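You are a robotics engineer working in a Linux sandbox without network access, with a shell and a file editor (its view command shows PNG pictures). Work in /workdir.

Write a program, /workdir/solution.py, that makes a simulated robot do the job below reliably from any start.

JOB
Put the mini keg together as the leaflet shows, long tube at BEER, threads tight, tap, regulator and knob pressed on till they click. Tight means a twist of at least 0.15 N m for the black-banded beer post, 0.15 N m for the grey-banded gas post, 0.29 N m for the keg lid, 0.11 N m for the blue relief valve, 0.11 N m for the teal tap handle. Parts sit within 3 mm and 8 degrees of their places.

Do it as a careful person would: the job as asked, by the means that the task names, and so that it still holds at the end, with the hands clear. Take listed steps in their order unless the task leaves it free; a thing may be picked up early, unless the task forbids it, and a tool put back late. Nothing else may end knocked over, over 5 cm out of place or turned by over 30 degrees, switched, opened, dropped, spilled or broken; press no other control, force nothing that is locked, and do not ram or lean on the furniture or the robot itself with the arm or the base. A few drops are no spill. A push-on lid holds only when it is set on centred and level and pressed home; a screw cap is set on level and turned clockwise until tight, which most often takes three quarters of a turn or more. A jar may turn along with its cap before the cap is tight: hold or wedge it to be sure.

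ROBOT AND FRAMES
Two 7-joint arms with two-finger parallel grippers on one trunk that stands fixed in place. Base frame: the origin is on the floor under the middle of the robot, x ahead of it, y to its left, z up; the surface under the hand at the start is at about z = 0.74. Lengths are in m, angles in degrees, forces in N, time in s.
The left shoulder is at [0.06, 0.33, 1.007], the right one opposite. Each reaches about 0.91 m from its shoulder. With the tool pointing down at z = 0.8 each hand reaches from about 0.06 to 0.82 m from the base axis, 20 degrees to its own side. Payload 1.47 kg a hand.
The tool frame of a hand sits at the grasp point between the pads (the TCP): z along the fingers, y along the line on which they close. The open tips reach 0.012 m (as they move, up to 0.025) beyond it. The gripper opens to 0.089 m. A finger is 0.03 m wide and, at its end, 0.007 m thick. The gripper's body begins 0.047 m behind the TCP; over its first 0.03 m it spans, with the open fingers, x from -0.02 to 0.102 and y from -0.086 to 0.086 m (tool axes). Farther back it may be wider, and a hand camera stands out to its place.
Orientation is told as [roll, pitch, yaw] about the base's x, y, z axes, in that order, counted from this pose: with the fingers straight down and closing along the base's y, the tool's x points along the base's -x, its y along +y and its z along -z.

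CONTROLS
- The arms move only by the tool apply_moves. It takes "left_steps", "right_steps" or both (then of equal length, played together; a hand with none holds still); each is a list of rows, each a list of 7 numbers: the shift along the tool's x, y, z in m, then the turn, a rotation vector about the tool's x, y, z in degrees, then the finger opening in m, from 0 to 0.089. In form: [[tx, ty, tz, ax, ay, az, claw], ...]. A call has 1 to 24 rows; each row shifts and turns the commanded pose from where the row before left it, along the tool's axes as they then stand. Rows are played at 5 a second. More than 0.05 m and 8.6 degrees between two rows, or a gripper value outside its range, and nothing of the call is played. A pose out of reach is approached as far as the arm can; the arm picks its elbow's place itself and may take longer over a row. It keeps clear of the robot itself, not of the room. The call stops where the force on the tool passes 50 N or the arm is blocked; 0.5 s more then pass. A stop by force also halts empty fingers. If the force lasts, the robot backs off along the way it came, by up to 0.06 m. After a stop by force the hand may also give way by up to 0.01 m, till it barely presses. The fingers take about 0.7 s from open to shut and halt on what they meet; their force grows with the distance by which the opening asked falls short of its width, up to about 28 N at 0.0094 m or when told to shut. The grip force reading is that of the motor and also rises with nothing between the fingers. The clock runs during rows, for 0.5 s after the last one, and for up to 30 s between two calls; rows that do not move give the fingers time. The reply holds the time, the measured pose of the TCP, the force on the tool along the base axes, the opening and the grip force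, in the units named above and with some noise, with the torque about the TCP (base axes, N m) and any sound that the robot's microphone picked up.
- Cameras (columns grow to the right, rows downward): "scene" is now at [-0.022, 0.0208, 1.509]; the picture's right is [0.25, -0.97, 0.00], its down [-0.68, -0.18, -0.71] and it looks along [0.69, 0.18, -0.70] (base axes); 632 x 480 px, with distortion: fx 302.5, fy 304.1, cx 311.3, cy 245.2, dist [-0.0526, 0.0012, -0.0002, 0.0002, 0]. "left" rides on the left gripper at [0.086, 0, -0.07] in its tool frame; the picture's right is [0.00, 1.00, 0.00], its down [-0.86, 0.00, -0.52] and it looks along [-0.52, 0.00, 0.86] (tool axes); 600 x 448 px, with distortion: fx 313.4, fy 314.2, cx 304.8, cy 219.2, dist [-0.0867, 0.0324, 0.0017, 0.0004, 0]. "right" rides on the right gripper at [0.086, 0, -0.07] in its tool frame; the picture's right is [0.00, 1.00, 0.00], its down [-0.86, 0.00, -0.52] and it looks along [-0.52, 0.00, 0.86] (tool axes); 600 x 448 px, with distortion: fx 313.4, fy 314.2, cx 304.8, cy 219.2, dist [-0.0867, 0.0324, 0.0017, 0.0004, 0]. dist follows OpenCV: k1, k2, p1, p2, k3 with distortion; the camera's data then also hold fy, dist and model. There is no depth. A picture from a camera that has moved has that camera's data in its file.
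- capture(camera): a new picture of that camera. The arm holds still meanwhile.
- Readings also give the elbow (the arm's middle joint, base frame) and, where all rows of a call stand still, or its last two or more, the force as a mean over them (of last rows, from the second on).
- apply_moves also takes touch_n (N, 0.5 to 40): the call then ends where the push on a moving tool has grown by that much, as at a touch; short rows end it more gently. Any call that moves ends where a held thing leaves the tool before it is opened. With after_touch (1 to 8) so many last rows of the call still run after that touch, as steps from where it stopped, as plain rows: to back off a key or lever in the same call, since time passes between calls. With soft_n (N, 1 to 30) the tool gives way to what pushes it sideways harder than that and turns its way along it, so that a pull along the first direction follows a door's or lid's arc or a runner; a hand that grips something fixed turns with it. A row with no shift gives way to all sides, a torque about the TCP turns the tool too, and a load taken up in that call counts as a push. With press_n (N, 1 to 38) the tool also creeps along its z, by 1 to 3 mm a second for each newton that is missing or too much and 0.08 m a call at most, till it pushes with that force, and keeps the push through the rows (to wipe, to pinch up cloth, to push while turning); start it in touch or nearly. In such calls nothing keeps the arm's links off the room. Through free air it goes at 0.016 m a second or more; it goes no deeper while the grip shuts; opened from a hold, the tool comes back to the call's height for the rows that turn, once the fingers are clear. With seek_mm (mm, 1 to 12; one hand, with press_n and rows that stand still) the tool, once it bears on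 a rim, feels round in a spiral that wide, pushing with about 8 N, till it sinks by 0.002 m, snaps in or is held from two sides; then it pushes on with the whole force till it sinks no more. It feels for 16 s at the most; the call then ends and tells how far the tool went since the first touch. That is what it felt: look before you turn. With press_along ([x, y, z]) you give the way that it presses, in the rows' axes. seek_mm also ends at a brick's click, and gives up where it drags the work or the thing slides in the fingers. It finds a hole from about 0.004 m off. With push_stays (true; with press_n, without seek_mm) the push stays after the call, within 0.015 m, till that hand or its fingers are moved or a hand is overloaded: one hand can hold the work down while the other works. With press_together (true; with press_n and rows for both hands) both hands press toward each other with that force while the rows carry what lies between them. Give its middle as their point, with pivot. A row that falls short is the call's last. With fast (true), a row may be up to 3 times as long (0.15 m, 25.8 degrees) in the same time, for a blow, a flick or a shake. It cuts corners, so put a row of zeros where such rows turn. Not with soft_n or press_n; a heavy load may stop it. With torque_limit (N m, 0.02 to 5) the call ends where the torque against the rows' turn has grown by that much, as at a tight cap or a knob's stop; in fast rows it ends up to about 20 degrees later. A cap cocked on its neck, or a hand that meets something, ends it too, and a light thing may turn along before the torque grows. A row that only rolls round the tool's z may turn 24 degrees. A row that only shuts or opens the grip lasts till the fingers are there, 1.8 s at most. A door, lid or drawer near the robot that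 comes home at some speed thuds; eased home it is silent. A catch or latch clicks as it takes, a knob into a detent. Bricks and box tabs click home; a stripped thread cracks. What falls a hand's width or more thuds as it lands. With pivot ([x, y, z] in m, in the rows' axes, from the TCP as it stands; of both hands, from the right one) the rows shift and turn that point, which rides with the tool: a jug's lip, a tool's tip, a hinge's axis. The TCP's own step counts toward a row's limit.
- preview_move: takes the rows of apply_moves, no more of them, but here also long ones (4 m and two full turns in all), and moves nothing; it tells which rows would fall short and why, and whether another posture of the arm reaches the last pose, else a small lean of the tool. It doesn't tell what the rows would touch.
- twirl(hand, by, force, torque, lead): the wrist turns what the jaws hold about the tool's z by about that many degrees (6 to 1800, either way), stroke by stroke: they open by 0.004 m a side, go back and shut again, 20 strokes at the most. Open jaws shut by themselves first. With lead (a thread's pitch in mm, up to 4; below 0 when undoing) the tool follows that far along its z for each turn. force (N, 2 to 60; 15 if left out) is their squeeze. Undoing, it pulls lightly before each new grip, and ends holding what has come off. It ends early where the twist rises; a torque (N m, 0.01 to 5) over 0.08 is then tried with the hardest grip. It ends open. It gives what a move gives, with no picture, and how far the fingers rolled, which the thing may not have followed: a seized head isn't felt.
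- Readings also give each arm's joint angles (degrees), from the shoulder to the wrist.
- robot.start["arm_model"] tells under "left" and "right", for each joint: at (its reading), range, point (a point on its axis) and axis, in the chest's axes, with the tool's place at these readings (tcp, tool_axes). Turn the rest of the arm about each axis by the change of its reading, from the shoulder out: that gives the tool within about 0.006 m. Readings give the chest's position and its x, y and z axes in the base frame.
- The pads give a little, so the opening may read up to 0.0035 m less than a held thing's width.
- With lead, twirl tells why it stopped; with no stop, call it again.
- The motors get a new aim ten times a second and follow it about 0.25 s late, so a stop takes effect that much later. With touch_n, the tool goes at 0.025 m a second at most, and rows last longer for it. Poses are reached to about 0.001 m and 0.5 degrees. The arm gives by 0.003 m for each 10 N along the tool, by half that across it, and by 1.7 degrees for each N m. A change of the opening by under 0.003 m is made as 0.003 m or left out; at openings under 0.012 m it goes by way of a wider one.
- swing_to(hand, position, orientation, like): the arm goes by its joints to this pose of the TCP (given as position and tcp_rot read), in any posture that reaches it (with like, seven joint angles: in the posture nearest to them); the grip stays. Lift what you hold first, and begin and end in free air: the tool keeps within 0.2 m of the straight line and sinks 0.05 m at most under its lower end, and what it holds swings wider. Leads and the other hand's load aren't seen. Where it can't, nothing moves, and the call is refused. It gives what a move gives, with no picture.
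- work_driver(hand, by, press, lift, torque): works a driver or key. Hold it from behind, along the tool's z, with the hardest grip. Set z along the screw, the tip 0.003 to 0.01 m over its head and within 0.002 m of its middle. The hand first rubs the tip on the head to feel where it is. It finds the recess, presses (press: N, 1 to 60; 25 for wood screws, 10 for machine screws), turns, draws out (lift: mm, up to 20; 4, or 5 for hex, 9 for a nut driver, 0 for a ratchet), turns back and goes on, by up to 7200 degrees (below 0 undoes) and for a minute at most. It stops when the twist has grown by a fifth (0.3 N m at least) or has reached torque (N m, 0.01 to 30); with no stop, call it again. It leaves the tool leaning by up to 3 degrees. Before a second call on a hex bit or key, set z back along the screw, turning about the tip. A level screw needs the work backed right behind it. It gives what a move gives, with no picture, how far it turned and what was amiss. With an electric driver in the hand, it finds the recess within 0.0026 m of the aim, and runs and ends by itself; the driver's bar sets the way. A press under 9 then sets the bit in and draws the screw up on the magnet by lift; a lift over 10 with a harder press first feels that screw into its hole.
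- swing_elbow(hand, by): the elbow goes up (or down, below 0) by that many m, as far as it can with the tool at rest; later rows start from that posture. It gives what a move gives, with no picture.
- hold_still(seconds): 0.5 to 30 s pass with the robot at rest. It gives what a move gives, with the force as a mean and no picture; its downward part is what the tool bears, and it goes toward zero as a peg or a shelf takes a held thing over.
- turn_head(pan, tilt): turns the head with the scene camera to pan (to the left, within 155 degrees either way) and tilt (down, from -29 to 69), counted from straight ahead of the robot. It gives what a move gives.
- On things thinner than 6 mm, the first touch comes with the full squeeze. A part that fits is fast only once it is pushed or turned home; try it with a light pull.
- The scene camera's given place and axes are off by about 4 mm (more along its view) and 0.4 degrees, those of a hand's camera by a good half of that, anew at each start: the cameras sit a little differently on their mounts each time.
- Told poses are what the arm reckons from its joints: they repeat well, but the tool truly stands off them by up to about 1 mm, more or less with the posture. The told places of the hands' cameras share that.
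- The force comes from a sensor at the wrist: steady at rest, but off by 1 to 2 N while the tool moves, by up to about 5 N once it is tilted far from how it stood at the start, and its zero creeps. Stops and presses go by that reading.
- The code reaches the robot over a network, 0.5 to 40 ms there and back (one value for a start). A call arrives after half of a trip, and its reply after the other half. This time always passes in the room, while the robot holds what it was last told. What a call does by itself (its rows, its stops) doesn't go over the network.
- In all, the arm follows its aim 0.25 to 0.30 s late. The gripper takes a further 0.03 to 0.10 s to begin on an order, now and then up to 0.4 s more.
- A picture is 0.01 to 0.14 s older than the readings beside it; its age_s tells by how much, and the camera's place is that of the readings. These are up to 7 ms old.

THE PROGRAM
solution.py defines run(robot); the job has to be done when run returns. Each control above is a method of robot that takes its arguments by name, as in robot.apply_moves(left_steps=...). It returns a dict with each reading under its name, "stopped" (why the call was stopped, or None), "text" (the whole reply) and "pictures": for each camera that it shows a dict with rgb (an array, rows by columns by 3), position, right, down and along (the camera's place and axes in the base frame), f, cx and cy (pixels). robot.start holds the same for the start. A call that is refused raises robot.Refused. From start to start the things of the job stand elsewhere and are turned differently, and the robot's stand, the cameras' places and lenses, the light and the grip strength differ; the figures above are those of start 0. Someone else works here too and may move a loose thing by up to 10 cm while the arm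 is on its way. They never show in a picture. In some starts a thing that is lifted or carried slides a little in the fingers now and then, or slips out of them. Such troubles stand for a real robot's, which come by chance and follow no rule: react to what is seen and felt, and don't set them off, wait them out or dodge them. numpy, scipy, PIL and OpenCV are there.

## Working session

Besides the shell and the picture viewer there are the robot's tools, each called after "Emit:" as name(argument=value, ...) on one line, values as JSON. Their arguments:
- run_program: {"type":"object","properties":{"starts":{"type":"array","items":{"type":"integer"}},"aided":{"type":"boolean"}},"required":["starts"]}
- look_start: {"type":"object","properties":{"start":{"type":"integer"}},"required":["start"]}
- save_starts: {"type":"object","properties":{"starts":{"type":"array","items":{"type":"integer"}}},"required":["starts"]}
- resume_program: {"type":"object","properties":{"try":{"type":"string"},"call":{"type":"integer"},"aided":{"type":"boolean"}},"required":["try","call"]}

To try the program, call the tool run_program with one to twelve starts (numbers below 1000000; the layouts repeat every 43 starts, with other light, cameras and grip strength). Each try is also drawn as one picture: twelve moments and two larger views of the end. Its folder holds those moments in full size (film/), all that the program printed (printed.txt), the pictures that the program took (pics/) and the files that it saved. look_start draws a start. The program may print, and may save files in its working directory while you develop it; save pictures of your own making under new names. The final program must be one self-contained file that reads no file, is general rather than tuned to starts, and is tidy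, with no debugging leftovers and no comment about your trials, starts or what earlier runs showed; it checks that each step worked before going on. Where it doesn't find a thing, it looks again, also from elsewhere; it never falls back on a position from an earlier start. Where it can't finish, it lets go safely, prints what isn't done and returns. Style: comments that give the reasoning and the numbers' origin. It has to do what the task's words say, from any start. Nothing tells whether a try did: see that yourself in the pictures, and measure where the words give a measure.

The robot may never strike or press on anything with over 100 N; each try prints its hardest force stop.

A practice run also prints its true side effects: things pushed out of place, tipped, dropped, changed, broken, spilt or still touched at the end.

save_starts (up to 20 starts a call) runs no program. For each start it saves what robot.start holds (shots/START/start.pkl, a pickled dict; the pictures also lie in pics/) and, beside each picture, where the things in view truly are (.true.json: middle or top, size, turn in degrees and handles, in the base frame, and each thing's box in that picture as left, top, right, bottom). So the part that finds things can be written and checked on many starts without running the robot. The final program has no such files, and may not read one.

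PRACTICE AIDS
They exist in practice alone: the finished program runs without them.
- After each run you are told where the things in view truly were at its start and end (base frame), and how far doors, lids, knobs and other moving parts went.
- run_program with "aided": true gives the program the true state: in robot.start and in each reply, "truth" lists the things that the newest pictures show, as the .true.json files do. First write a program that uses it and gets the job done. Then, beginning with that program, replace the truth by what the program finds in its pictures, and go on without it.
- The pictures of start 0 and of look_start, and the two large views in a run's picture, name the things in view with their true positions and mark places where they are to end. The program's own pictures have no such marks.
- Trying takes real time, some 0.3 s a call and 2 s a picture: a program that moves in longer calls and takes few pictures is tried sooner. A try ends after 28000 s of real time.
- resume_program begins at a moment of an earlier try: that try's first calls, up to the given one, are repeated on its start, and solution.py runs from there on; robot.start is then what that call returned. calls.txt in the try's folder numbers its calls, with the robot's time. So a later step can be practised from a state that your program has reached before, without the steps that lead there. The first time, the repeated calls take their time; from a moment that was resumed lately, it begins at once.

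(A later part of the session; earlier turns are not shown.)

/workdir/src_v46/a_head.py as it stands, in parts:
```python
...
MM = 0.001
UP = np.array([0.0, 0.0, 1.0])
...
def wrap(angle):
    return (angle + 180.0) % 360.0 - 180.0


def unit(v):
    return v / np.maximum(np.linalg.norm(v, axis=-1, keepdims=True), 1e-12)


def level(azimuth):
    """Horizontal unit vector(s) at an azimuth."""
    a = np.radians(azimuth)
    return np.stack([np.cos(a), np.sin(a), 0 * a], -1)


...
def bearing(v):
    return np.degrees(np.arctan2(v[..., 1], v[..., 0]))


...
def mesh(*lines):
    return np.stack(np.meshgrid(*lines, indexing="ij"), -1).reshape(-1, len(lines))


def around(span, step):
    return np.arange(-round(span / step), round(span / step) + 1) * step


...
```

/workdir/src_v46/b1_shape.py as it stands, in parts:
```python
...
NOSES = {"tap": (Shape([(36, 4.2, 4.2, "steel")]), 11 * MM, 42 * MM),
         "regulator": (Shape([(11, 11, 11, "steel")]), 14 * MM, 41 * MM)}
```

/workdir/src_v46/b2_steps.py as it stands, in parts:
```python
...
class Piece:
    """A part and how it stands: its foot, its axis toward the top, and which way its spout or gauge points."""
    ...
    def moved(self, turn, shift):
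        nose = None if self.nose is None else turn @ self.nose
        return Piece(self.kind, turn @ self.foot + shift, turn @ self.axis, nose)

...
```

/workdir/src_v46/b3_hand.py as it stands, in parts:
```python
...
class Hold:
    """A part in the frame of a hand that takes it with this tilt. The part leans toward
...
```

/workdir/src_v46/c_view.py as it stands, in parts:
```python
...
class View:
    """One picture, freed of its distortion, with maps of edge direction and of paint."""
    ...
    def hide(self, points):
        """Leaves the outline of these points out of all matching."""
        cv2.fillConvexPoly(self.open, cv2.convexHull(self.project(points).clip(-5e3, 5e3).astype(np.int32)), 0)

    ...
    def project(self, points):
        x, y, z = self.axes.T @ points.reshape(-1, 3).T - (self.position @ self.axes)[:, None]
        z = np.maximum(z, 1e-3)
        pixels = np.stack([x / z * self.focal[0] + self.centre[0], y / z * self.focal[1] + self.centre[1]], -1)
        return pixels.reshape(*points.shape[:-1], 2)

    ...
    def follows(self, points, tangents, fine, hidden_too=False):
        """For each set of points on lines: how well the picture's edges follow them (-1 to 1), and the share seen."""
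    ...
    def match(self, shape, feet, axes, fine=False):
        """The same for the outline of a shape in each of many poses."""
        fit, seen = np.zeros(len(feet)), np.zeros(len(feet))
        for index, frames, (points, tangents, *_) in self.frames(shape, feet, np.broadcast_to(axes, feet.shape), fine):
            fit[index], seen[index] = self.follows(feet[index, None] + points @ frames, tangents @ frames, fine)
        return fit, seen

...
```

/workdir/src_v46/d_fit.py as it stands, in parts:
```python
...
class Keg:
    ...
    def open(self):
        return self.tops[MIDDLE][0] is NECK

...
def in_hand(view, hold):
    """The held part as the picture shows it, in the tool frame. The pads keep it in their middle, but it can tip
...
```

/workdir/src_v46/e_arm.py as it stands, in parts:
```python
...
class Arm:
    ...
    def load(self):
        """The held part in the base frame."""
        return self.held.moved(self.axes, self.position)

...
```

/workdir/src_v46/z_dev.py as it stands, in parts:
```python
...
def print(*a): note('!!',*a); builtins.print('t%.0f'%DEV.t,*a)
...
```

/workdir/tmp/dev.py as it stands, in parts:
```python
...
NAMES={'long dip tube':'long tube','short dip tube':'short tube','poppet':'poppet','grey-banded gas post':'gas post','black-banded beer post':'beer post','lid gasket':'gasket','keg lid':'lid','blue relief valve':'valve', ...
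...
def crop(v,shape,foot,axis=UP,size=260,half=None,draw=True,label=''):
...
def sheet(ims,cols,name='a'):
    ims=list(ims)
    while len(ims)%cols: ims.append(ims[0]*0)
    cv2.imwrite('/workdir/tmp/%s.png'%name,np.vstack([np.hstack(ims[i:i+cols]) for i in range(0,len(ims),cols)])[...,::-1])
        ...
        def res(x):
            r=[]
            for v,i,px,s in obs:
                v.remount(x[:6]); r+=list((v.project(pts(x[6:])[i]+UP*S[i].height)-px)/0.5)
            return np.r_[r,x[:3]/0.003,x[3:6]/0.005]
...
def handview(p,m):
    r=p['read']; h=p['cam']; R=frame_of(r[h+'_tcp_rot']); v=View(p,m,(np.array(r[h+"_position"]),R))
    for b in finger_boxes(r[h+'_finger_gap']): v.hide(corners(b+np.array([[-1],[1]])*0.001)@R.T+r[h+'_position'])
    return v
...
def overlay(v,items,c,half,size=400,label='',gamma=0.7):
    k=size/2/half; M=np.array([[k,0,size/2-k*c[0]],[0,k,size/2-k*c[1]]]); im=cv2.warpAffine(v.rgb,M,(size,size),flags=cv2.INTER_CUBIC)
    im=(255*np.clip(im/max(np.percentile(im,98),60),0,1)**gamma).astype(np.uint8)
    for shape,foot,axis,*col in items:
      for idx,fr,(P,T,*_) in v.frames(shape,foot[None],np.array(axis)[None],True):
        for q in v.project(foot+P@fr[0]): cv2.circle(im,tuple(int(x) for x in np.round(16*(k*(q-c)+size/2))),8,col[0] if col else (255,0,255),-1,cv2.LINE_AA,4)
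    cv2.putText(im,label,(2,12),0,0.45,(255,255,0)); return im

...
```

```bash
cd /workdir && cat tmp/t36.py | head -40; grep -n "def view_of\|def keg_at\|def load" tmp/*.py | head; cat > tmp/n2.py <<'E'
import pickle,numpy as np
from PIL import Image, ImageDraw
rows=pickle.load(open('tmp/n1.pkl','rb'))
sel=[r for r in rows if abs(r['err'])>4.5 and r['run'][:3]>'028'][:24]
W=Image.new('RGB',(300*6,300*4))
for i,r in enumerate(sel):
    no=[n for t,n in r['pics'] if t=='sight'][-1]
    p=pickle.load(open('runs/%s/p%03d.pkl'%(r['run'],no),'rb'))
    im=Image.fromarray(p['rgb']).crop((190,228,410,448)).resize((300,300),Image.LANCZOS)
    ImageDraw.Draw(im).text((2,2),'%s %s t%s c%s e%s'%(r['run'],r['kind'][:3],r['tilt'],r['conf'],r['err']),fill=(255,255,0))
    W.paste(im,((i%6)*300,(i//6)*300))
W.save('tmp/m.png')
E
python tmp/n2.py
```

```text
exec(open('/workdir/tmp/dev.py').read())
sys.path.insert(0,'tmp'); from lay import things
class R: pass
def scene(st):
    T=things(st); k=[t for t in T if t['name']=='mini keg']
    r=R(); r.start=pickle.load(open('shots/%d/start.pkl'%st,'rb')); arms=[Arm(r,'right'),Arm(r,'left')]
    room=Room(arms); room.keg.place=np.array([*k[0]['centre'][:2],0.]); room.fence()
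    f=room.leaflet.fit([View(r.start['pictures']['scene'])],room.keg.place+[0.215,0,0],0.064,12)
    for t in T:
        if t['name'] in NAMES:
            n=NAMES[t['name']]
            if not t['tilt']: room.loose.append(Piece(n,truefoot(t),UP,level(t['yaw']-90.) if n in NOSES else None))
    if st==21: room.loose.append(Piece('gas post',np.array([0.704,0.096,0.74]))); room.leaflet.place=np.array([0.7642,0.11,0.5])
    room.note_stand(); return room,f
def show(m): return '%s%.0f/%.1f'%(m.arm.side[0],m.hold.tilt,m.cost)+('C%.0f'%m.hold.skew if m.hold.width is None else 'p' if m.hold.width<0.009 else '')+('*' if m.goal.foot[2]<0.77 else '')
if __name__=='__main__':
  for st in map(int,sys.argv[1:]):
    room,f=scene(st); out=[]; t0=time.time()
    for step in STEPS:
        c=[p for p in room.loose if p.kind==step.kind]
        if c:
            m=room.plan(c[0],step)
            if not m:
                s=room.room_for(c[0],LEEWAYS); out.append('!!%s %s shift %s'%(step.kind,(c[0].foot-room.keg.site(0,0))[:2],s and s[0]))
                if s is not None: room.keg.place=room.keg.place+s[0]; m=room.plan(c[0],step); out.append(show(m) if m else "NONE")
            elif m.cost>6 or m.goal.foot[2]<0.77: out.append(step.kind+':'+show(m))
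            room.loose.remove(c[0])
        else: out.append('(no %s)'%step.kind)
        room.keg.add(step)
    print(st,'L%.2f%s'%(f,(room.leaflet.place-room.keg_home*[1,1,0]).round(3)),room.keg_home[:2],'%.0fs'%(time.time()-t0),' '.join(out))
tmp/dev.py:5:def load(run,pat=''):
tmp/dev.py:65:def keg_at(p):
tmp/dev.py:104:def load2(run,pat,glb='p[0-9]*'):
tmp/t75.py:3:def load2(run,pat):
tmp/t77.py:3:def load2(run,pat):
```

View /workdir/tmp/m.png

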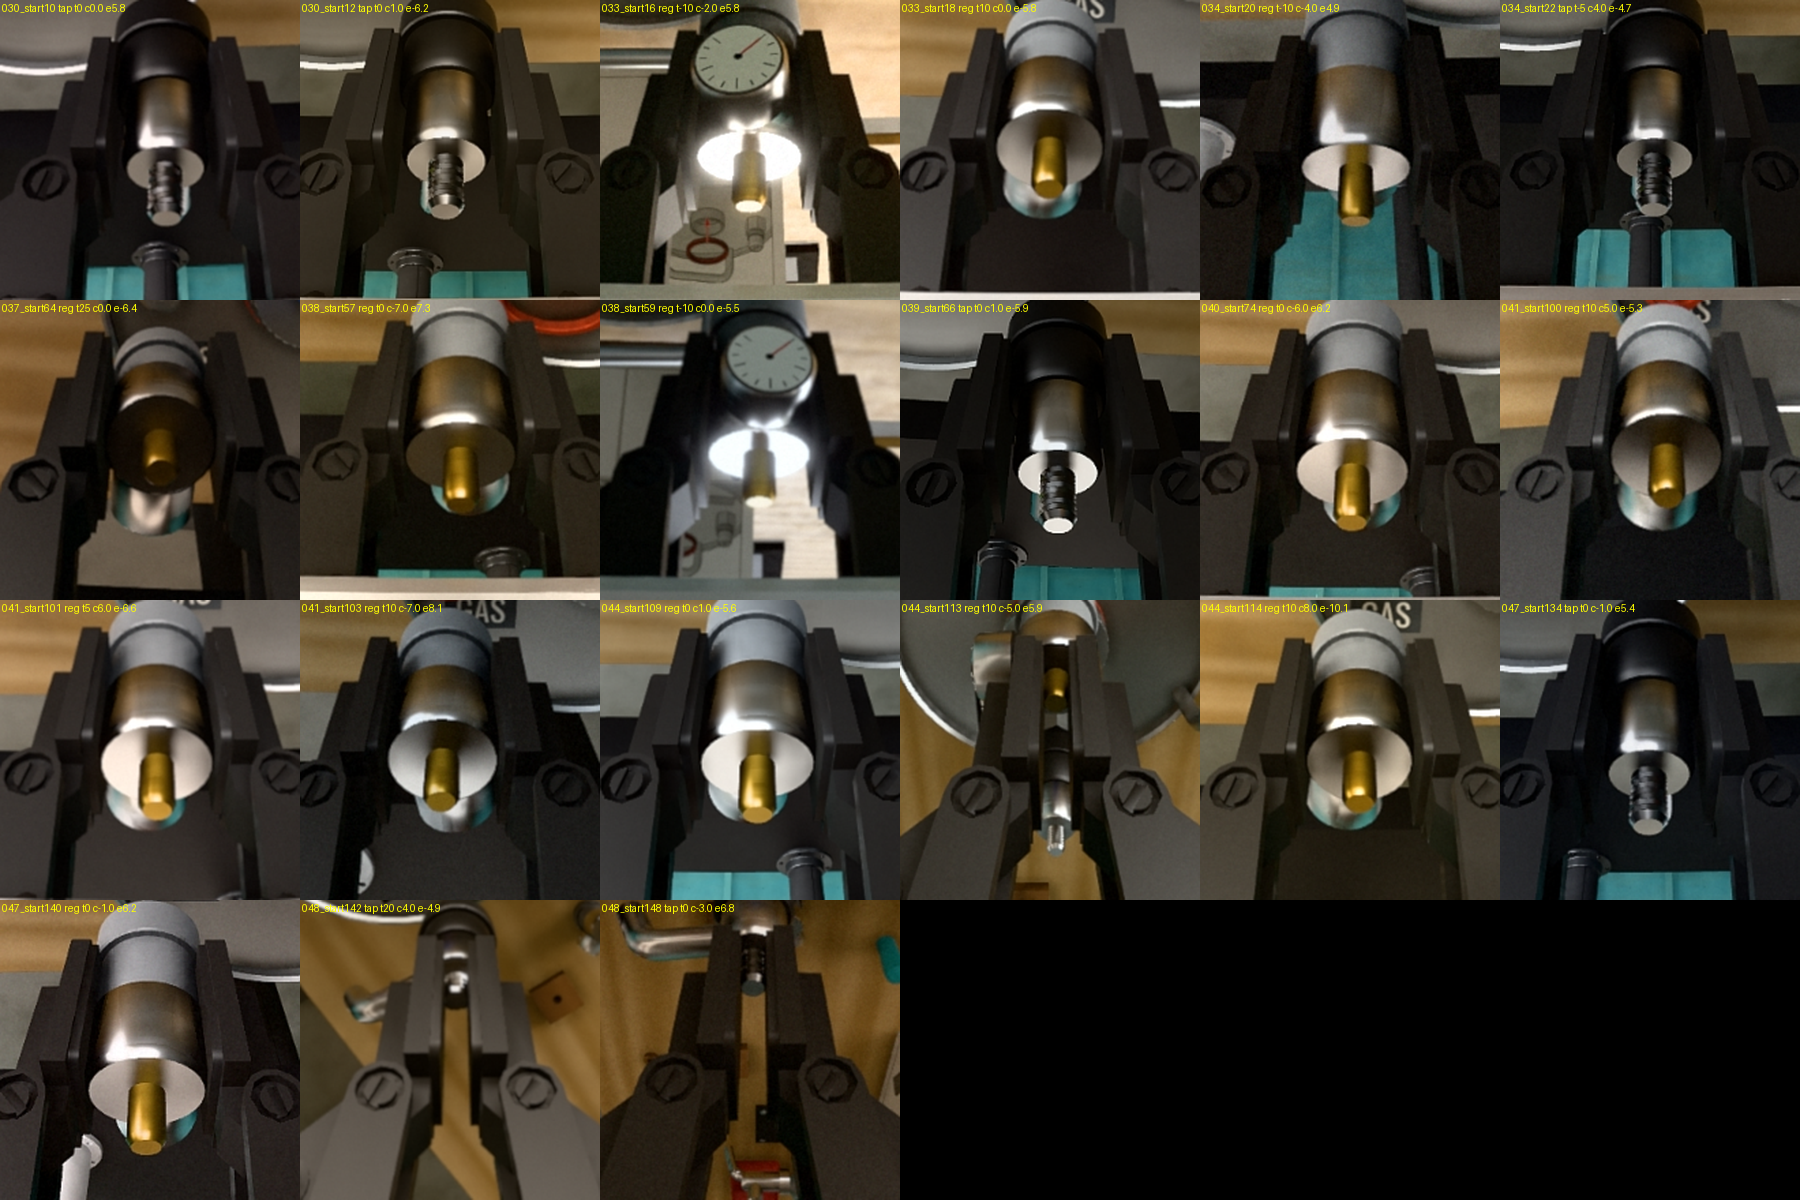

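```bash
cd /workdir && sed -n 1,30p tmp/dev.py | cut -c1-240; sed -n 60,115p tmp/dev.py | cut -c1-240; grep -n -A22 "def look" src/e_arm.py; nproc
```

```text
import pickle,glob,sys,re,time
for _f in sorted(glob.glob('/workdir/src/[a-y]*_*.py')): exec(open(_f).read())
np.set_printoptions(precision=4,suppress=True,linewidth=200)
NAMES={'long dip tube':'long tube','short dip tube':'short tube','poppet':'poppet','grey-banded gas post':'gas post','black-banded beer post':'beer post','lid gasket':'gasket','keg lid':'lid','blue relief valve':'valve','black beer tap':'ta
def load(run,pat=''):
    out=[]
    for f in sorted(glob.glob(glob.glob('/workdir/runs/%s'%run)[0]+'/p[0-9]*.pkl')):
        p=pickle.load(open(f,'rb')); p['no']=f[-7:-4]
        if re.search(pat,p['no']+' '+p['tag']): out.append(p)
    return out
def truefoot(t):
    n=NAMES[t['name']]; c=np.array(t['centre']); off={'tap':0.016,'regulator':0.0045}.get(n,0)
    return at_height(c-off*level(np.array(t['yaw']-90.)),t['foot_top_z'][0])
def crop(v,shape,foot,axis=UP,size=260,half=None,draw=True,label=''):
    axis=np.array(axis,float); mid=foot+axis*shape.height/2; c=v.project(mid); d=np.linalg.norm(mid-v.position)
    half=half or 1.25*np.hypot(shape.radius,shape.height/2)/d*v.focal[0]+4; k=size/2/half
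    M=np.array([[k,0,size/2-k*c[0]],[0,k,size/2-k*c[1]]]); im=cv2.warpAffine(v.rgb,M,(size,size),flags=cv2.INTER_CUBIC)
    im=(255*np.clip(im/max(np.percentile(im,98),60),0,1)**0.8).astype(np.uint8)
    if draw:
      for idx,fr,(P,T,*_) in v.frames(shape,foot[None],axis[None],True):
        for q in v.project(foot+P@fr[0]): cv2.circle(im,tuple(int(x) for x in np.round(16*(k*(q-c)+size/2))),8,(255,0,255),-1,cv2.LINE_AA,4)
    cv2.putText(im,label,(2,12),0,0.4,(255,255,0)); return im
def sheet(ims,cols,name='a'):
    ims=list(ims)
    while len(ims)%cols: ims.append(ims[0]*0)
    cv2.imwrite('/workdir/tmp/%s.png'%name,np.vstack([np.hstack(ims[i:i+cols]) for i in range(0,len(ims),cols)])[...,::-1])
def local(v,shape,foot,r=0.008,axis=UP):
    for rad,st,fine in ((r,0.0007,False),(0.0012,0.0003,True),(0.0003,0.0001,True)):
        F=foot+square_grid(rad,st); s,_=v.match(shape,F,axis,fine); foot=F[s.argmax()]
    return foot,s.max()
    T={}
    for p in ps:
        for t in p['truth']:
            if t['name'] in NAMES: T[(t['name'],tuple(t['centre']))]=t
    return list(T.values())
def keg_at(p):
    k=Keg(); k.place=p['keg'].copy()
    for st in STEPS[:len(STEPS)-p['todo']]:
        k.add(st)
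    return k
def overlay(v,items,c,half,size=400,label='',gamma=0.7):
    k=size/2/half; M=np.array([[k,0,size/2-k*c[0]],[0,k,size/2-k*c[1]]]); im=cv2.warpAffine(v.rgb,M,(size,size),flags=cv2.INTER_CUBIC)
    im=(255*np.clip(im/max(np.percentile(im,98),60),0,1)**gamma).astype(np.uint8)
    for shape,foot,axis,*col in items:
      for idx,fr,(P,T,*_) in v.frames(shape,foot[None],np.array(axis)[None],True):
        for q in v.project(foot+P@fr[0]): cv2.circle(im,tuple(int(x) for x in np.round(16*(k*(q-c)+size/2))),8,col[0] if col else (255,0,255),-1,cv2.LINE_AA,4)
    cv2.putText(im,label,(2,12),0,0.45,(255,255,0)); return im

def recal(run,ps=None):
    """mounts as the present code would find them"""
    import os
    f='/workdir/tmp/mount_%s.pkl'%run
    if os.path.exists(f): return pickle.load(open(f,'rb'))
    ps=ps or load(run); out={}
    for side in('right','left'):
        mine=[p for p in ps if p['cam']==side][:7]; vs=[handview(p,np.zeros(6)) for p in mine]; k=Keg(); k.place=mine[3]['keg'].copy()
        out[side]=k.calibrate(vs[:3],finger_tip(vs[3:])); out[side+'keg']=k.place
    pickle.dump(out,open(f,'wb')); return out

def cal(run,ps=None):
    """mount and cast per side, keg place"""
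    import os
    f='/workdir/tmp/cal_%s.pkl'%run
    if os.path.exists(f): return pickle.load(open(f,'rb'))
    ps=ps or load(run); out={}
    for side in('right','left'):
        mine=[p for p in ps if p['cam']==side][:7]; vs=[handview(p,np.zeros(6)) for p in mine]; k=Keg(); k.place=mine[3]['keg'].copy()
        m=k.calibrate(vs[:3],finger_tip(vs[3:])); out[side]=(m,k.cast(vs[:3])); out['keg']=k.place
    pickle.dump(out,open(f,'wb')); return out
def hv(p,C):
    v=handview(p,C[p['cam']][0]); v.cast=C[p['cam']][1]; v.truth=p['truth']; return v
def runs(pat):
    import os
    return [os.path.basename(r) for r in sorted(glob.glob('/workdir/runs/'+pat)) if os.path.exists(r+'/p015.pkl')]
def load2(run,pat,glb='p[0-9]*'):
    for f in sorted(glob.glob('/workdir/runs/%s/%s.pkl'%(run,glb))):
        p=pickle.load(open(f,'rb')); p['no']=f[-7:-4]
        if re.search(pat,p['no']+' '+p['tag']): yield p
207:    def look(self):
208-        """A picture from the hand, with the fingers left out of all matching."""
209-        self.reply = {**self.reply, **self.robot.capture(camera=self.side)}
210-        view = View(self.reply["pictures"][self.side], self.mount, (self.position, self.axes), self.cast)
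211-        for box in finger_boxes(self.gap):
212-            view.hide(self.position + corners(box + np.array([[-MM], [MM]])) @ self.axes.T)
213-        return view
214-
215-    def viewpoint(self, target, heading, tilt, height):
216-        """A pose with the camera at that height over the target, which then shows above the finger tips."""
217-        axes = tool_axes(heading, tilt)
218-        sight = axes @ unit(np.array([-0.34, 0, 1]))
219-        return self.within_reach(np.array([*target + sight * height / sight[2] - axes @ CAMERA, heading, tilt], float))
220-
221-
222-def between(start, goal, stride, turn):
223-    """Poses in even steps from just after the start to the goal."""
224-    change = goal - start
225-    count = int(np.ceil(max(np.linalg.norm(change[:3]) / stride, np.hypot(*change[3:]) / turn, 1)))
226-    return [start + change * share for share in np.arange(1, count + 1) / count]
227-
228-
229-def through(corners, stride, turn):
2
```

```bash
cd /workdir && grep -n -A8 "^def handview" tmp/dev.py | cut -c1-260; cat > tmp/n3.py <<'E'
exec(open('/workdir/tmp/dev.py').read())
import copy
rows=pickle.load(open('tmp/n1.pkl','rb')); out=[]
for r in rows:
    if r['run'][:3]<'030': continue
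    no=[n for t,n in r['pics'] if t=='sight']
    if not no: continue
    p=pickle.load(open('runs/%s/p%03d.pkl'%(r['run'],no[-1]),'rb'))
    if not p.get('held') or p['held'][0]!=r['kind']: continue
    v=handview(p,p['mount']); v.cast=p['cast']
    h=Hold(r['kind'],0); h.piece=Piece(*p['held']); h.lowest=p['lowest']
    op=v.open.copy(); q=in_hand(v,h); v.open=op
    t=[t for t in p['truth'] if NAMES.get(t['name'])==r['kind']]
    pos,ax=v.hand
    r['true']=wrap(t[0]['yaw']-90-bearing(ax@q.nose)) if t else np.nan
    r['turn']=wrap(bearing(ax@q.nose)-bearing(ax[:,0]))
    v.__dict__.pop('paints',None)
    out.append((r,v,q))
pickle.dump([(r,v.__dict__,(q.kind,q.foot,q.axis,q.nose)) for r,v,q in out],open('/tmp/n3.pkl','wb'))
print(len(out)); d=np.array([(r['true'],r['err']) for r,_,_ in out]); print('final-at sight rms',np.nanstd(d[:,0]-d[:,1]),np.nanmax(abs(d[:,0]-d[:,1])))
E
time python tmp/n3.py
```

```text
55:def handview(p,m):
56-    r=p['read']; h=p['cam']; R=frame_of(r[h+'_tcp_rot']); v=View(p,m,(np.array(r[h+"_position"]),R))
57-    for b in finger_boxes(r[h+'_finger_gap']): v.hide(corners(b+np.array([[-1],[1]])*0.001)@R.T+r[h+'_position'])
58-    return v
59-def alltruth(ps):
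60-    T={}
61-    for p in ps:
62-        for t in p['truth']:
63-            if t['name'] in NAMES: T[(t['name'],tuple(t['centre']))]=t
182
final-at sight rms 0.5413959348179425 3.4005211536013125
real	0m21.866s
user	0m16.039s
sys	0m4.222s
```

```bash
cd /workdir && cat > tmp/n4.py <<'E'
exec(open('/workdir/tmp/dev.py').read())
D=[]
for r,d,q in pickle.load(open('/tmp/n3.pkl','rb')):
    v=View.__new__(View); v.__dict__=d; D.append((r,v,Piece(*q)))
def curve(v,held,fine,rng):
    pos,ax=v.hand; q=held.moved(ax,pos); shape,out,height=NOSES[q.kind]
    op=v.open.copy()
    if q.nose@unit(v.position-q.middle)<0.2:
        for z0,z1,r0,r1,_ in q.shape.bands:
            ring=level(np.arange(0,360,15.))@np.array([q.nose,np.cross(q.axis,q.nose),q.axis])
            v.hide(np.vstack([q.foot+q.axis*z+ring*(rr+0.0007) for z,rr in((z0,r0),(z1,r1))]))
    noses=Rotation.from_rotvec(np.outer(rng,q.axis),degrees=True).apply(q.nose)
    f,s=v.match(shape,q.foot+q.axis*height+noses*out,noses,fine); v.open=op
    return f,s
if __name__=='__main__':
  rng=around(15,0.5); res=[]
  for r,v,q in D:
    f,s=curve(v,q,True,rng); i=(f*np.minimum(s/0.15,1)).argmax()
    g='pin' if int(r['width'])<10 else 'toward' if abs(r['turn'])<45 else 'away' if abs(r['turn'])>135 else 'side'
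    res.append((r['kind'],g,r['true'],rng[i],f[i],s[i],r))
  for k in sorted({x[:2] for x in res}):
    a=np.array([x[2:6] for x in res if x[:2]==k]); e=a[:,1]-a[:,0]
    print(k,len(a),'before rms %.1f max %.1f  after rms %.1f max %.1f mean %.1f  fit %.2f seen %.2f'%(np.sqrt(np.nanmean(a[:,0]**2)),np.nanmax(abs(a[:,0])),np.sqrt(np.nanmean(e**2)),np.nanmax(abs(e)),np.nanmean(e),a[:,2].mean(),a[:,3].mean()))
    if k!=('tap','away'):
      for x in res:
        if x[:2]==k and (abs(x[3]-x[2])>2.5 or k[1]=='pin'): print('    ',x[6]['run'],'tilt',x[6]['tilt'],'turn %.0f'%x[6]['turn'],np.round(x[2:6],2))
E
time python tmp/n4.py
```

```text
('regulator', 'away') 73 before rms 3.0 max 10.2  after rms 0.6 max 1.1 mean -0.1  fit 0.65 seen 0.33
('regulator', 'pin') 2 before rms 4.4 max 5.9  after rms 8.8 max 12.4 mean 5.8  fit 0.35 seen 0.41
     040_start70 tilt 10 turn 90 [-1.93 10.5   0.4   0.43]
     044_start113 tilt 10 turn 90 [5.85 5.   0.31 0.39]
('regulator', 'toward') 21 before rms 2.3 max 5.7  after rms 3.1 max 4.0 mean 1.8  fit 0.39 seen 0.64
     030_start12 tilt -5 turn 0 [3.69 7.   0.48 0.69]
     033_start16 tilt -10 turn -0 [5.1 8.5 0.4 0.7]
     034_start24 tilt -10 turn 0 [1.39 5.   0.38 0.64]
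     037_start44 tilt -10 turn 0 [-0.27  2.5   0.28  0.6 ]
     038_start55 tilt 0 turn 0 [1.8  5.   0.51 0.64]
     038_start58 tilt -10 turn 0 [-1.14 -5.    0.28  0.64]
     039_start67 tilt 0 turn -0 [0.9  3.5  0.53 0.58]
     040_start87 tilt -10 turn 0 [0.53 3.5  0.33 0.58]
     041_start97 tilt -10 turn -0 [0.89 4.   0.29 0.57]
     041_start98 tilt -10 turn -0 [2.4  6.   0.35 0.65]
     045_start110 tilt 0 turn -0 [0.8  3.5  0.56 0.66]
     046_start130 tilt -20 turn 0 [-0.5  -4.5   0.32  0.63]
     047_start141 tilt 0 turn -0 [-0.8   2.    0.49  0.57]
     048_start132 tilt -10 turn -0 [-0.75  2.    0.33  0.57]
     048_start137 tilt -10 turn -0 [ 0.55 -3.    0.3   0.71]
     048_start140 tilt -10 turn -0 [2.28 6.   0.33 0.71]
     048_start141 tilt -5 turn -0 [-0.1   3.    0.38  0.59]
     048_start145 tilt -10 turn -0 [2.8  5.5  0.38 0.71]
('tap', 'away') 46 before rms 2.0 max 5.3  after rms 6.0 max 15.4 mean -0.5  fit 0.15 seen 0.34
('tap', 'pin') 11 before rms 2.9 max 7.1  after rms 8.5 max 14.7 mean 0.6  fit 0.30 seen 0.47
     040_start96 tilt 0 turn 150 [ 0.3  -2.    0.28  0.05]
     041_start104 tilt -10 turn 60 [1.22 6.   0.23 0.95]
     044_start105 tilt 0 turn 90 [-0.4   3.    0.31  0.7 ]
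     044_start106 tilt 20 turn 150 [-3.47 10.    0.14  0.05]
     045_start105 tilt -10 turn 90 [ 0.35 -1.5   0.34  0.78]
     045_start110 tilt -10 turn 45 [2.6  0.5  0.32 1.  ]
     046_start133 tilt 0 turn -135 [ -0.1  -12.5    0.39   0.06]
     047_start138 tilt 0 turn -135 [  1.7  -13.     0.46   0.04]
     048_start142 tilt 20 turn 120 [-4.    9.5   0.24  0.16]
     048_start148 tilt 0 turn 90 [7.1  8.5  0.29 0.66]
     048_start149 tilt 0 turn -90 [1.7  5.5  0.33 0.72]
('tap', 'toward') 29 before rms 1.5 max 3.8  after rms 1.1 max 2.7 mean 0.6  fit 0.30 seen 1.00
     037_start44 tilt 0 turn -0 [0.3  3.   0.27 1.  ]
real	0m1.468s
user	0m0.873s
sys	0m0.421s
```

```bash
cd /workdir && cat > tmp/n5.py <<'E'
__name__='x'; exec(open('/workdir/tmp/n4.py').read())
res=[]; ims=[]; A=[]
for r,v,q in D:
    no=[n for t,n in r['pics'] if t=='approach']
    if not no or r['conf'] in(None,'lying'): continue
    p=pickle.load(open('runs/%s/p%03d.pkl'%(r['run'],no[-1]),'rb'))
    L=[Piece(*x) for x in p['loose'] if x[0]==r['kind']]; t=[t for t in p['truth'] if NAMES.get(t['name'])==r['kind']]
    if not L or not t: continue
    a=handview(p,p['mount']); a.cast=p['cast']; pc=L[0]
    e=wrap(bearing(pc.nose)-(t[0]['yaw']-90)); shape,out,height=NOSES[pc.kind]
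    f,s=a.match(shape,(pc.foot+UP*height+pc.nose*out)[None],pc.nose[None])
    g='pin' if int(r['width'])<10 else 'toward' if abs(r['turn'])<45 else 'away' if abs(r['turn'])>135 else 'side'
    res.append((r['kind'],g,e,float(r['conf']),s[0],r['true'],r))
    if g=='pin' or (g=='toward' and r['kind']=='regulator' and len(ims)<8):
        pos,ax=v.hand; w=q.moved(ax,pos); n=Rotation.from_rotvec(w.axis*r['true'],degrees=True).apply(w.nose)
        ims.append(overlay(v,[(shape,w.foot+w.axis*height+n*out,n),(w.shape,w.foot,w.axis,(0,255,0))],v.project(w.middle+w.axis*0.01+n*0.012),85,360,'%s %.1f'%(r['run'],r['true'])))
for k in sorted({x[:2] for x in res}):
    a=np.array([x[2:6] for x in res if x[:2]==k])
    print(k,len(a),'stock rms %.1f max %.1f | confirm rms %.1f max %.1f seen %.2f | grip turn rms %.1f max %.1f'%(np.sqrt((a[:,0]**2).mean()),abs(a[:,0]).max(),np.sqrt((a[:,1]**2).mean()),abs(a[:,1]).max(),a[:,2].mean(),np.sqrt(np.nanmean((a[:,1]+a[:,3])**2)),np.nanmax(abs(a[:,1]+a[:,3]))))
    for x in res:
        if x[:2]==k and (k[1]=='pin' or abs(x[2])>6): print('    ',x[6]['run'],'tilt',x[6]['tilt'],'turn %.0f'%x[6]['turn'],np.round(x[2:6],2))
sheet(ims[:20],5,'m')
E
time python tmp/n5.py
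```

```text
('regulator', 'away') 73 stock rms 2.5 max 9.0 | confirm rms 2.5 max 8.0 seen 1.00 | grip turn rms 1.4 max 6.4
     030_start7 tilt -5 turn -180 [-6.    2.    1.   -1.82]
     038_start54 tilt 0 turn 180 [ 9.   0.   1.  -0.4]
('regulator', 'pin') 2 stock rms 1.6 max 2.0 | confirm rms 3.8 max 5.0 seen 0.70 | grip turn rms 0.6 max 0.9
     040_start70 tilt 10 turn 90 [ 2.    2.    0.63 -1.93]
     044_start113 tilt 10 turn 90 [ 1.   -5.    0.78  5.85]
('regulator', 'toward') 21 stock rms 2.2 max 6.0 | confirm rms 1.5 max 3.0 seen 1.00 | grip turn rms 1.5 max 5.7
     041_start97 tilt -10 turn -0 [ 6.05 -1.    1.    0.89]
('tap', 'away') 46 stock rms 1.9 max 5.0 | confirm rms 1.2 max 4.0 seen 1.00 | grip turn rms 1.3 max 5.1
('tap', 'pin') 11 stock rms 1.7 max 3.0 | confirm rms 2.1 max 4.0 seen 0.77 | grip turn rms 1.3 max 4.1
     040_start96 tilt 0 turn 150 [-1.    0.    0.56  0.3 ]
     041_start104 tilt -10 turn 60 [ 2.   -1.    1.    1.22]
     044_start105 tilt 0 turn 90 [ 0.   0.   1.  -0.4]
     044_start106 tilt 20 turn 150 [ 0.    3.    0.47 -3.47]
     045_start105 tilt -10 turn 90 [-2.    0.    1.    0.35]
     045_start110 tilt -10 turn 45 [-3.  -3.   1.   2.6]
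     046_start133 tilt 0 turn -135 [-2.   -0.    0.59 -0.1 ]
     047_start138 tilt 0 turn -135 [ 2.   -1.    0.58  1.7 ]
     048_start142 tilt 20 turn 120 [-2.    4.    0.31 -4.  ]
     048_start148 tilt 0 turn 90 [-1.  -3.   1.   7.1]
     048_start149 tilt 0 turn -90 [-1.  -2.   1.   1.7]
('tap', 'toward') 29 stock rms 2.2 max 5.8 | confirm rms 1.3 max 4.0 seen 1.00 | grip turn rms 0.7 max 2.8
real	0m16.547s
user	0m13.121s
sys	0m2.713s
```

View /workdir/tmp/m.png

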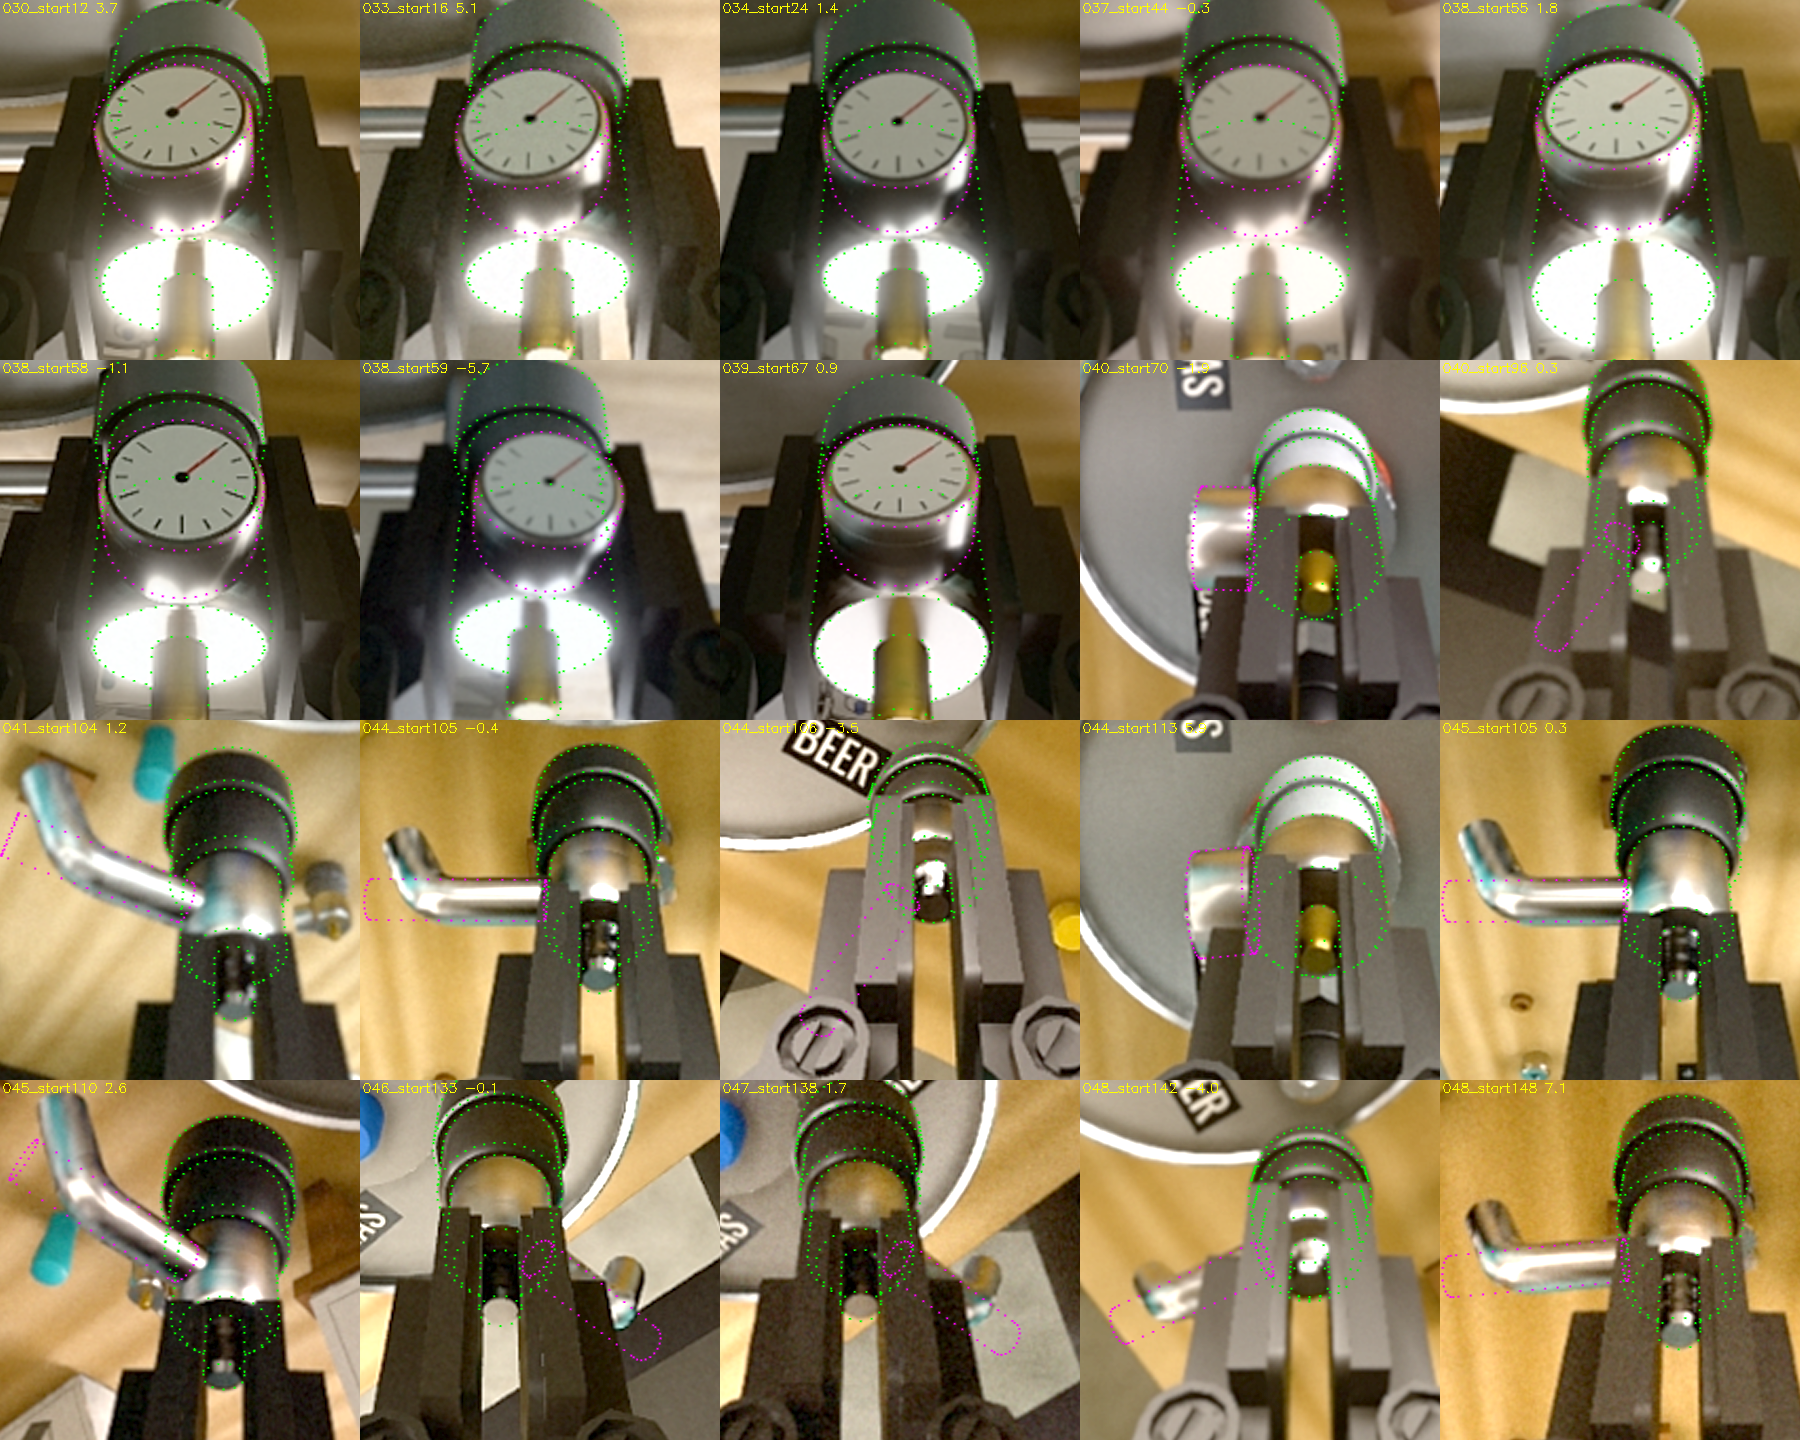

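```bash
cd /workdir && cat > tmp/n6.py <<'E'
__name__='x'; exec(open('/workdir/tmp/n4.py').read())
from scipy.optimize import minimize
def prep(v,held):
    pos,ax=v.hand; q=held.moved(ax,pos)
    if q.nose@unit(v.position-q.middle)<0.2:
        ring=level(np.arange(0,360,15.))@np.array([q.nose,np.cross(q.axis,q.nose),q.axis])
        for z0,z1,r0,r1,_ in q.shape.bands:
            v.hide(np.vstack([q.foot+q.axis*z+ring*(rr+0.0007) for z,rr in((z0,r0),(z1,r1))]))
    return q
W=[]
for r,v,q in D:
    g='pin' if int(r['width'])<10 else 'toward' if abs(r['turn'])<45 else 'away' if abs(r['turn'])>135 else 'side'
    if np.isfinite(r['true']): W.append((r,g,v,prep(v,q)))
def pipe(v,q,noses,a,b,rad):
    # side lines of a pipe from a to b (out,height in mm)
    A=q.foot+noses*a[0]*MM+q.axis*a[1]*MM; B=q.foot+noses*b[0]*MM+q.axis*b[1]*MM
    n=max(3,int(np.hypot(a[0]-b[0],a[1]-b[1])/1.5)); u=np.linspace(0,1,n)[None,:,None]
    P=A[:,None]+(B-A)[:,None]*u; T=np.broadcast_to(unit(B-A)[:,None],P.shape); side=unit(np.cross(T,v.position-P))*rad*MM
    return np.concatenate([P+side,P-side],1),np.concatenate([T,T],1)*MM
def spout(v,q,noses,x,fine=True):
    ps=[pipe(v,q,noses,(12,x[0]),(x[1],x[2]),x[7]),pipe(v,q,noses,(x[3],x[4]),(x[5],x[6]),x[7])]
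    return v.follows(np.concatenate([p for p,_ in ps],1),np.concatenate([t for _,t in ps],1),fine)
def tn(q,a): return Rotation.from_rotvec(np.outer(a,q.axis),degrees=True).apply(q.nose)
if 1:
    T=[w for w in W if w[0]['kind']=='tap' and w[1]!='away']
    def cost(x,fine):
        return -sum((3 if g=='pin' else 1)*np.prod(spout(v,q,tn(q,[r['true']]),x,fine)) for r,g,v,q in T)/len(T)
    x=np.array([42,30,42,38,37,43,26,4.0]); free=[0,2,3,5,7]
    for fine in(False,True):
      for it in range(3):
        for i in free:
            c=x[i]+np.arange(-3,3.1,0.25)*(0.25 if i==7 else 1)
            x[i]=c[np.argmin([cost(np.where(np.arange(8)==i,k,x),fine) for k in c])]
      print(x,cost(x,fine))
    rng=around(15,0.5)
    for G in('toward','pin','away'):
        a=[]
        for r,g,v,q in W:
            if r['kind']=='tap' and g==G:
                f,s=spout(v,q,tn(q,rng),x); i=(f*s).argmax(); a.append((r['true'],rng[i],f[i],s[i]))
                if G=='pin': print('   ',r['run'],r['turn'].round(),np.round(a[-1],2))
        a=np.array(a); e=a[:,1]-a[:,0]; print(G,'rms %.1f max %.1f'%(np.sqrt((e**2).mean()),abs(e).max()),'fit*seen',np.percentile(a[:,2]*a[:,3],[0,10,50,90,100]).round(2))
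    R_=[w for w in W if w[0]['kind']=='regulator' and w[1]=='toward']
    def dial(v,q,noses,x,fine=True):
        side=np.cross(q.axis,noses); c=level(np.arange(0,360,10.))
        P=q.foot+q.axis*x[1]*MM+noses[:,None]*x[0]*MM+(side[:,None]*c[None,:,:1]+q.axis*c[None,:,1:2])*x[2]*MM
        return v.follows(P,(-side[:,None]*c[None,:,1:2]+q.axis*c[None,:,:1])*MM,fine)
    best=max(((np.mean([np.prod(dial(v,q,tn(q,[r['true']]),x)) for r,g,v,q in R_]),tuple(x)) for x in mesh(np.arange(24.5,27.1,0.5),np.arange(40,42.6,0.5),np.arange(9.4,11.1,0.3))))
    print(best); a=[]
    for r,g,v,q in R_:
        f,s=dial(v,q,tn(q,rng),best[1]); i=(f*s).argmax(); a.append((r['true'],rng[i],f[i],s[i]))
    a=np.array(a); e=a[:,1]-a[:,0]; print('dial rms %.1f max %.1f'%(np.sqrt((e**2).mean()),abs(e).max()),np.percentile(a[:,2]*a[:,3],[0,10,50,90,100]).round(2))
E
time python tmp/n6.py
```

```text
[42.25   30.     42.     36.5    37.     42.25   26.      4.6875] -0.8575749955225396
[42.25 30.   42.25 36.5  37.   42.75 26.    5.  ] -0.6225818724111893
toward rms 0.5 max 1.6 fit*seen [0.45 0.48 0.57 0.66 0.72]
    040_start96 150.0 [  0.3  -13.5    0.13   0.14]
    041_start104 60.0 [1.22 2.   0.5  0.97]
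    044_start105 90.0 [-0.4  -0.5   0.65  0.76]
    044_start106 150.0 [-3.47  3.5   0.23  0.04]
    045_start105 90.0 [0.35 0.5  0.67 0.91]
    045_start110 45.0 [2.6  2.5  0.53 1.  ]
    046_start133 -135.0 [-0.1   1.    0.51  0.18]
    047_start138 -135.0 [1.7  1.   0.34 0.2 ]
    048_start142 120.0 [-4.   -4.5   0.43  0.3 ]
    048_start148 90.0 [7.1  6.5  0.55 0.72]
    048_start149 -90.0 [1.7  4.   0.66 0.78]
pin rms 4.7 max 13.8 fit*seen [0.01 0.02 0.4  0.53 0.61]
away rms 4.5 max 16.2 fit*seen [0.   0.01 0.08 0.26 0.53]
(np.float64(0.5985095957168753), (np.float64(25.0), np.float64(40.5), np.float64(9.700000000000001)))
dial rms 0.5 max 1.1 [0.41 0.53 0.62 0.7  0.7 ]
real	0m8.830s
user	0m8.301s
sys	0m0.353s
```

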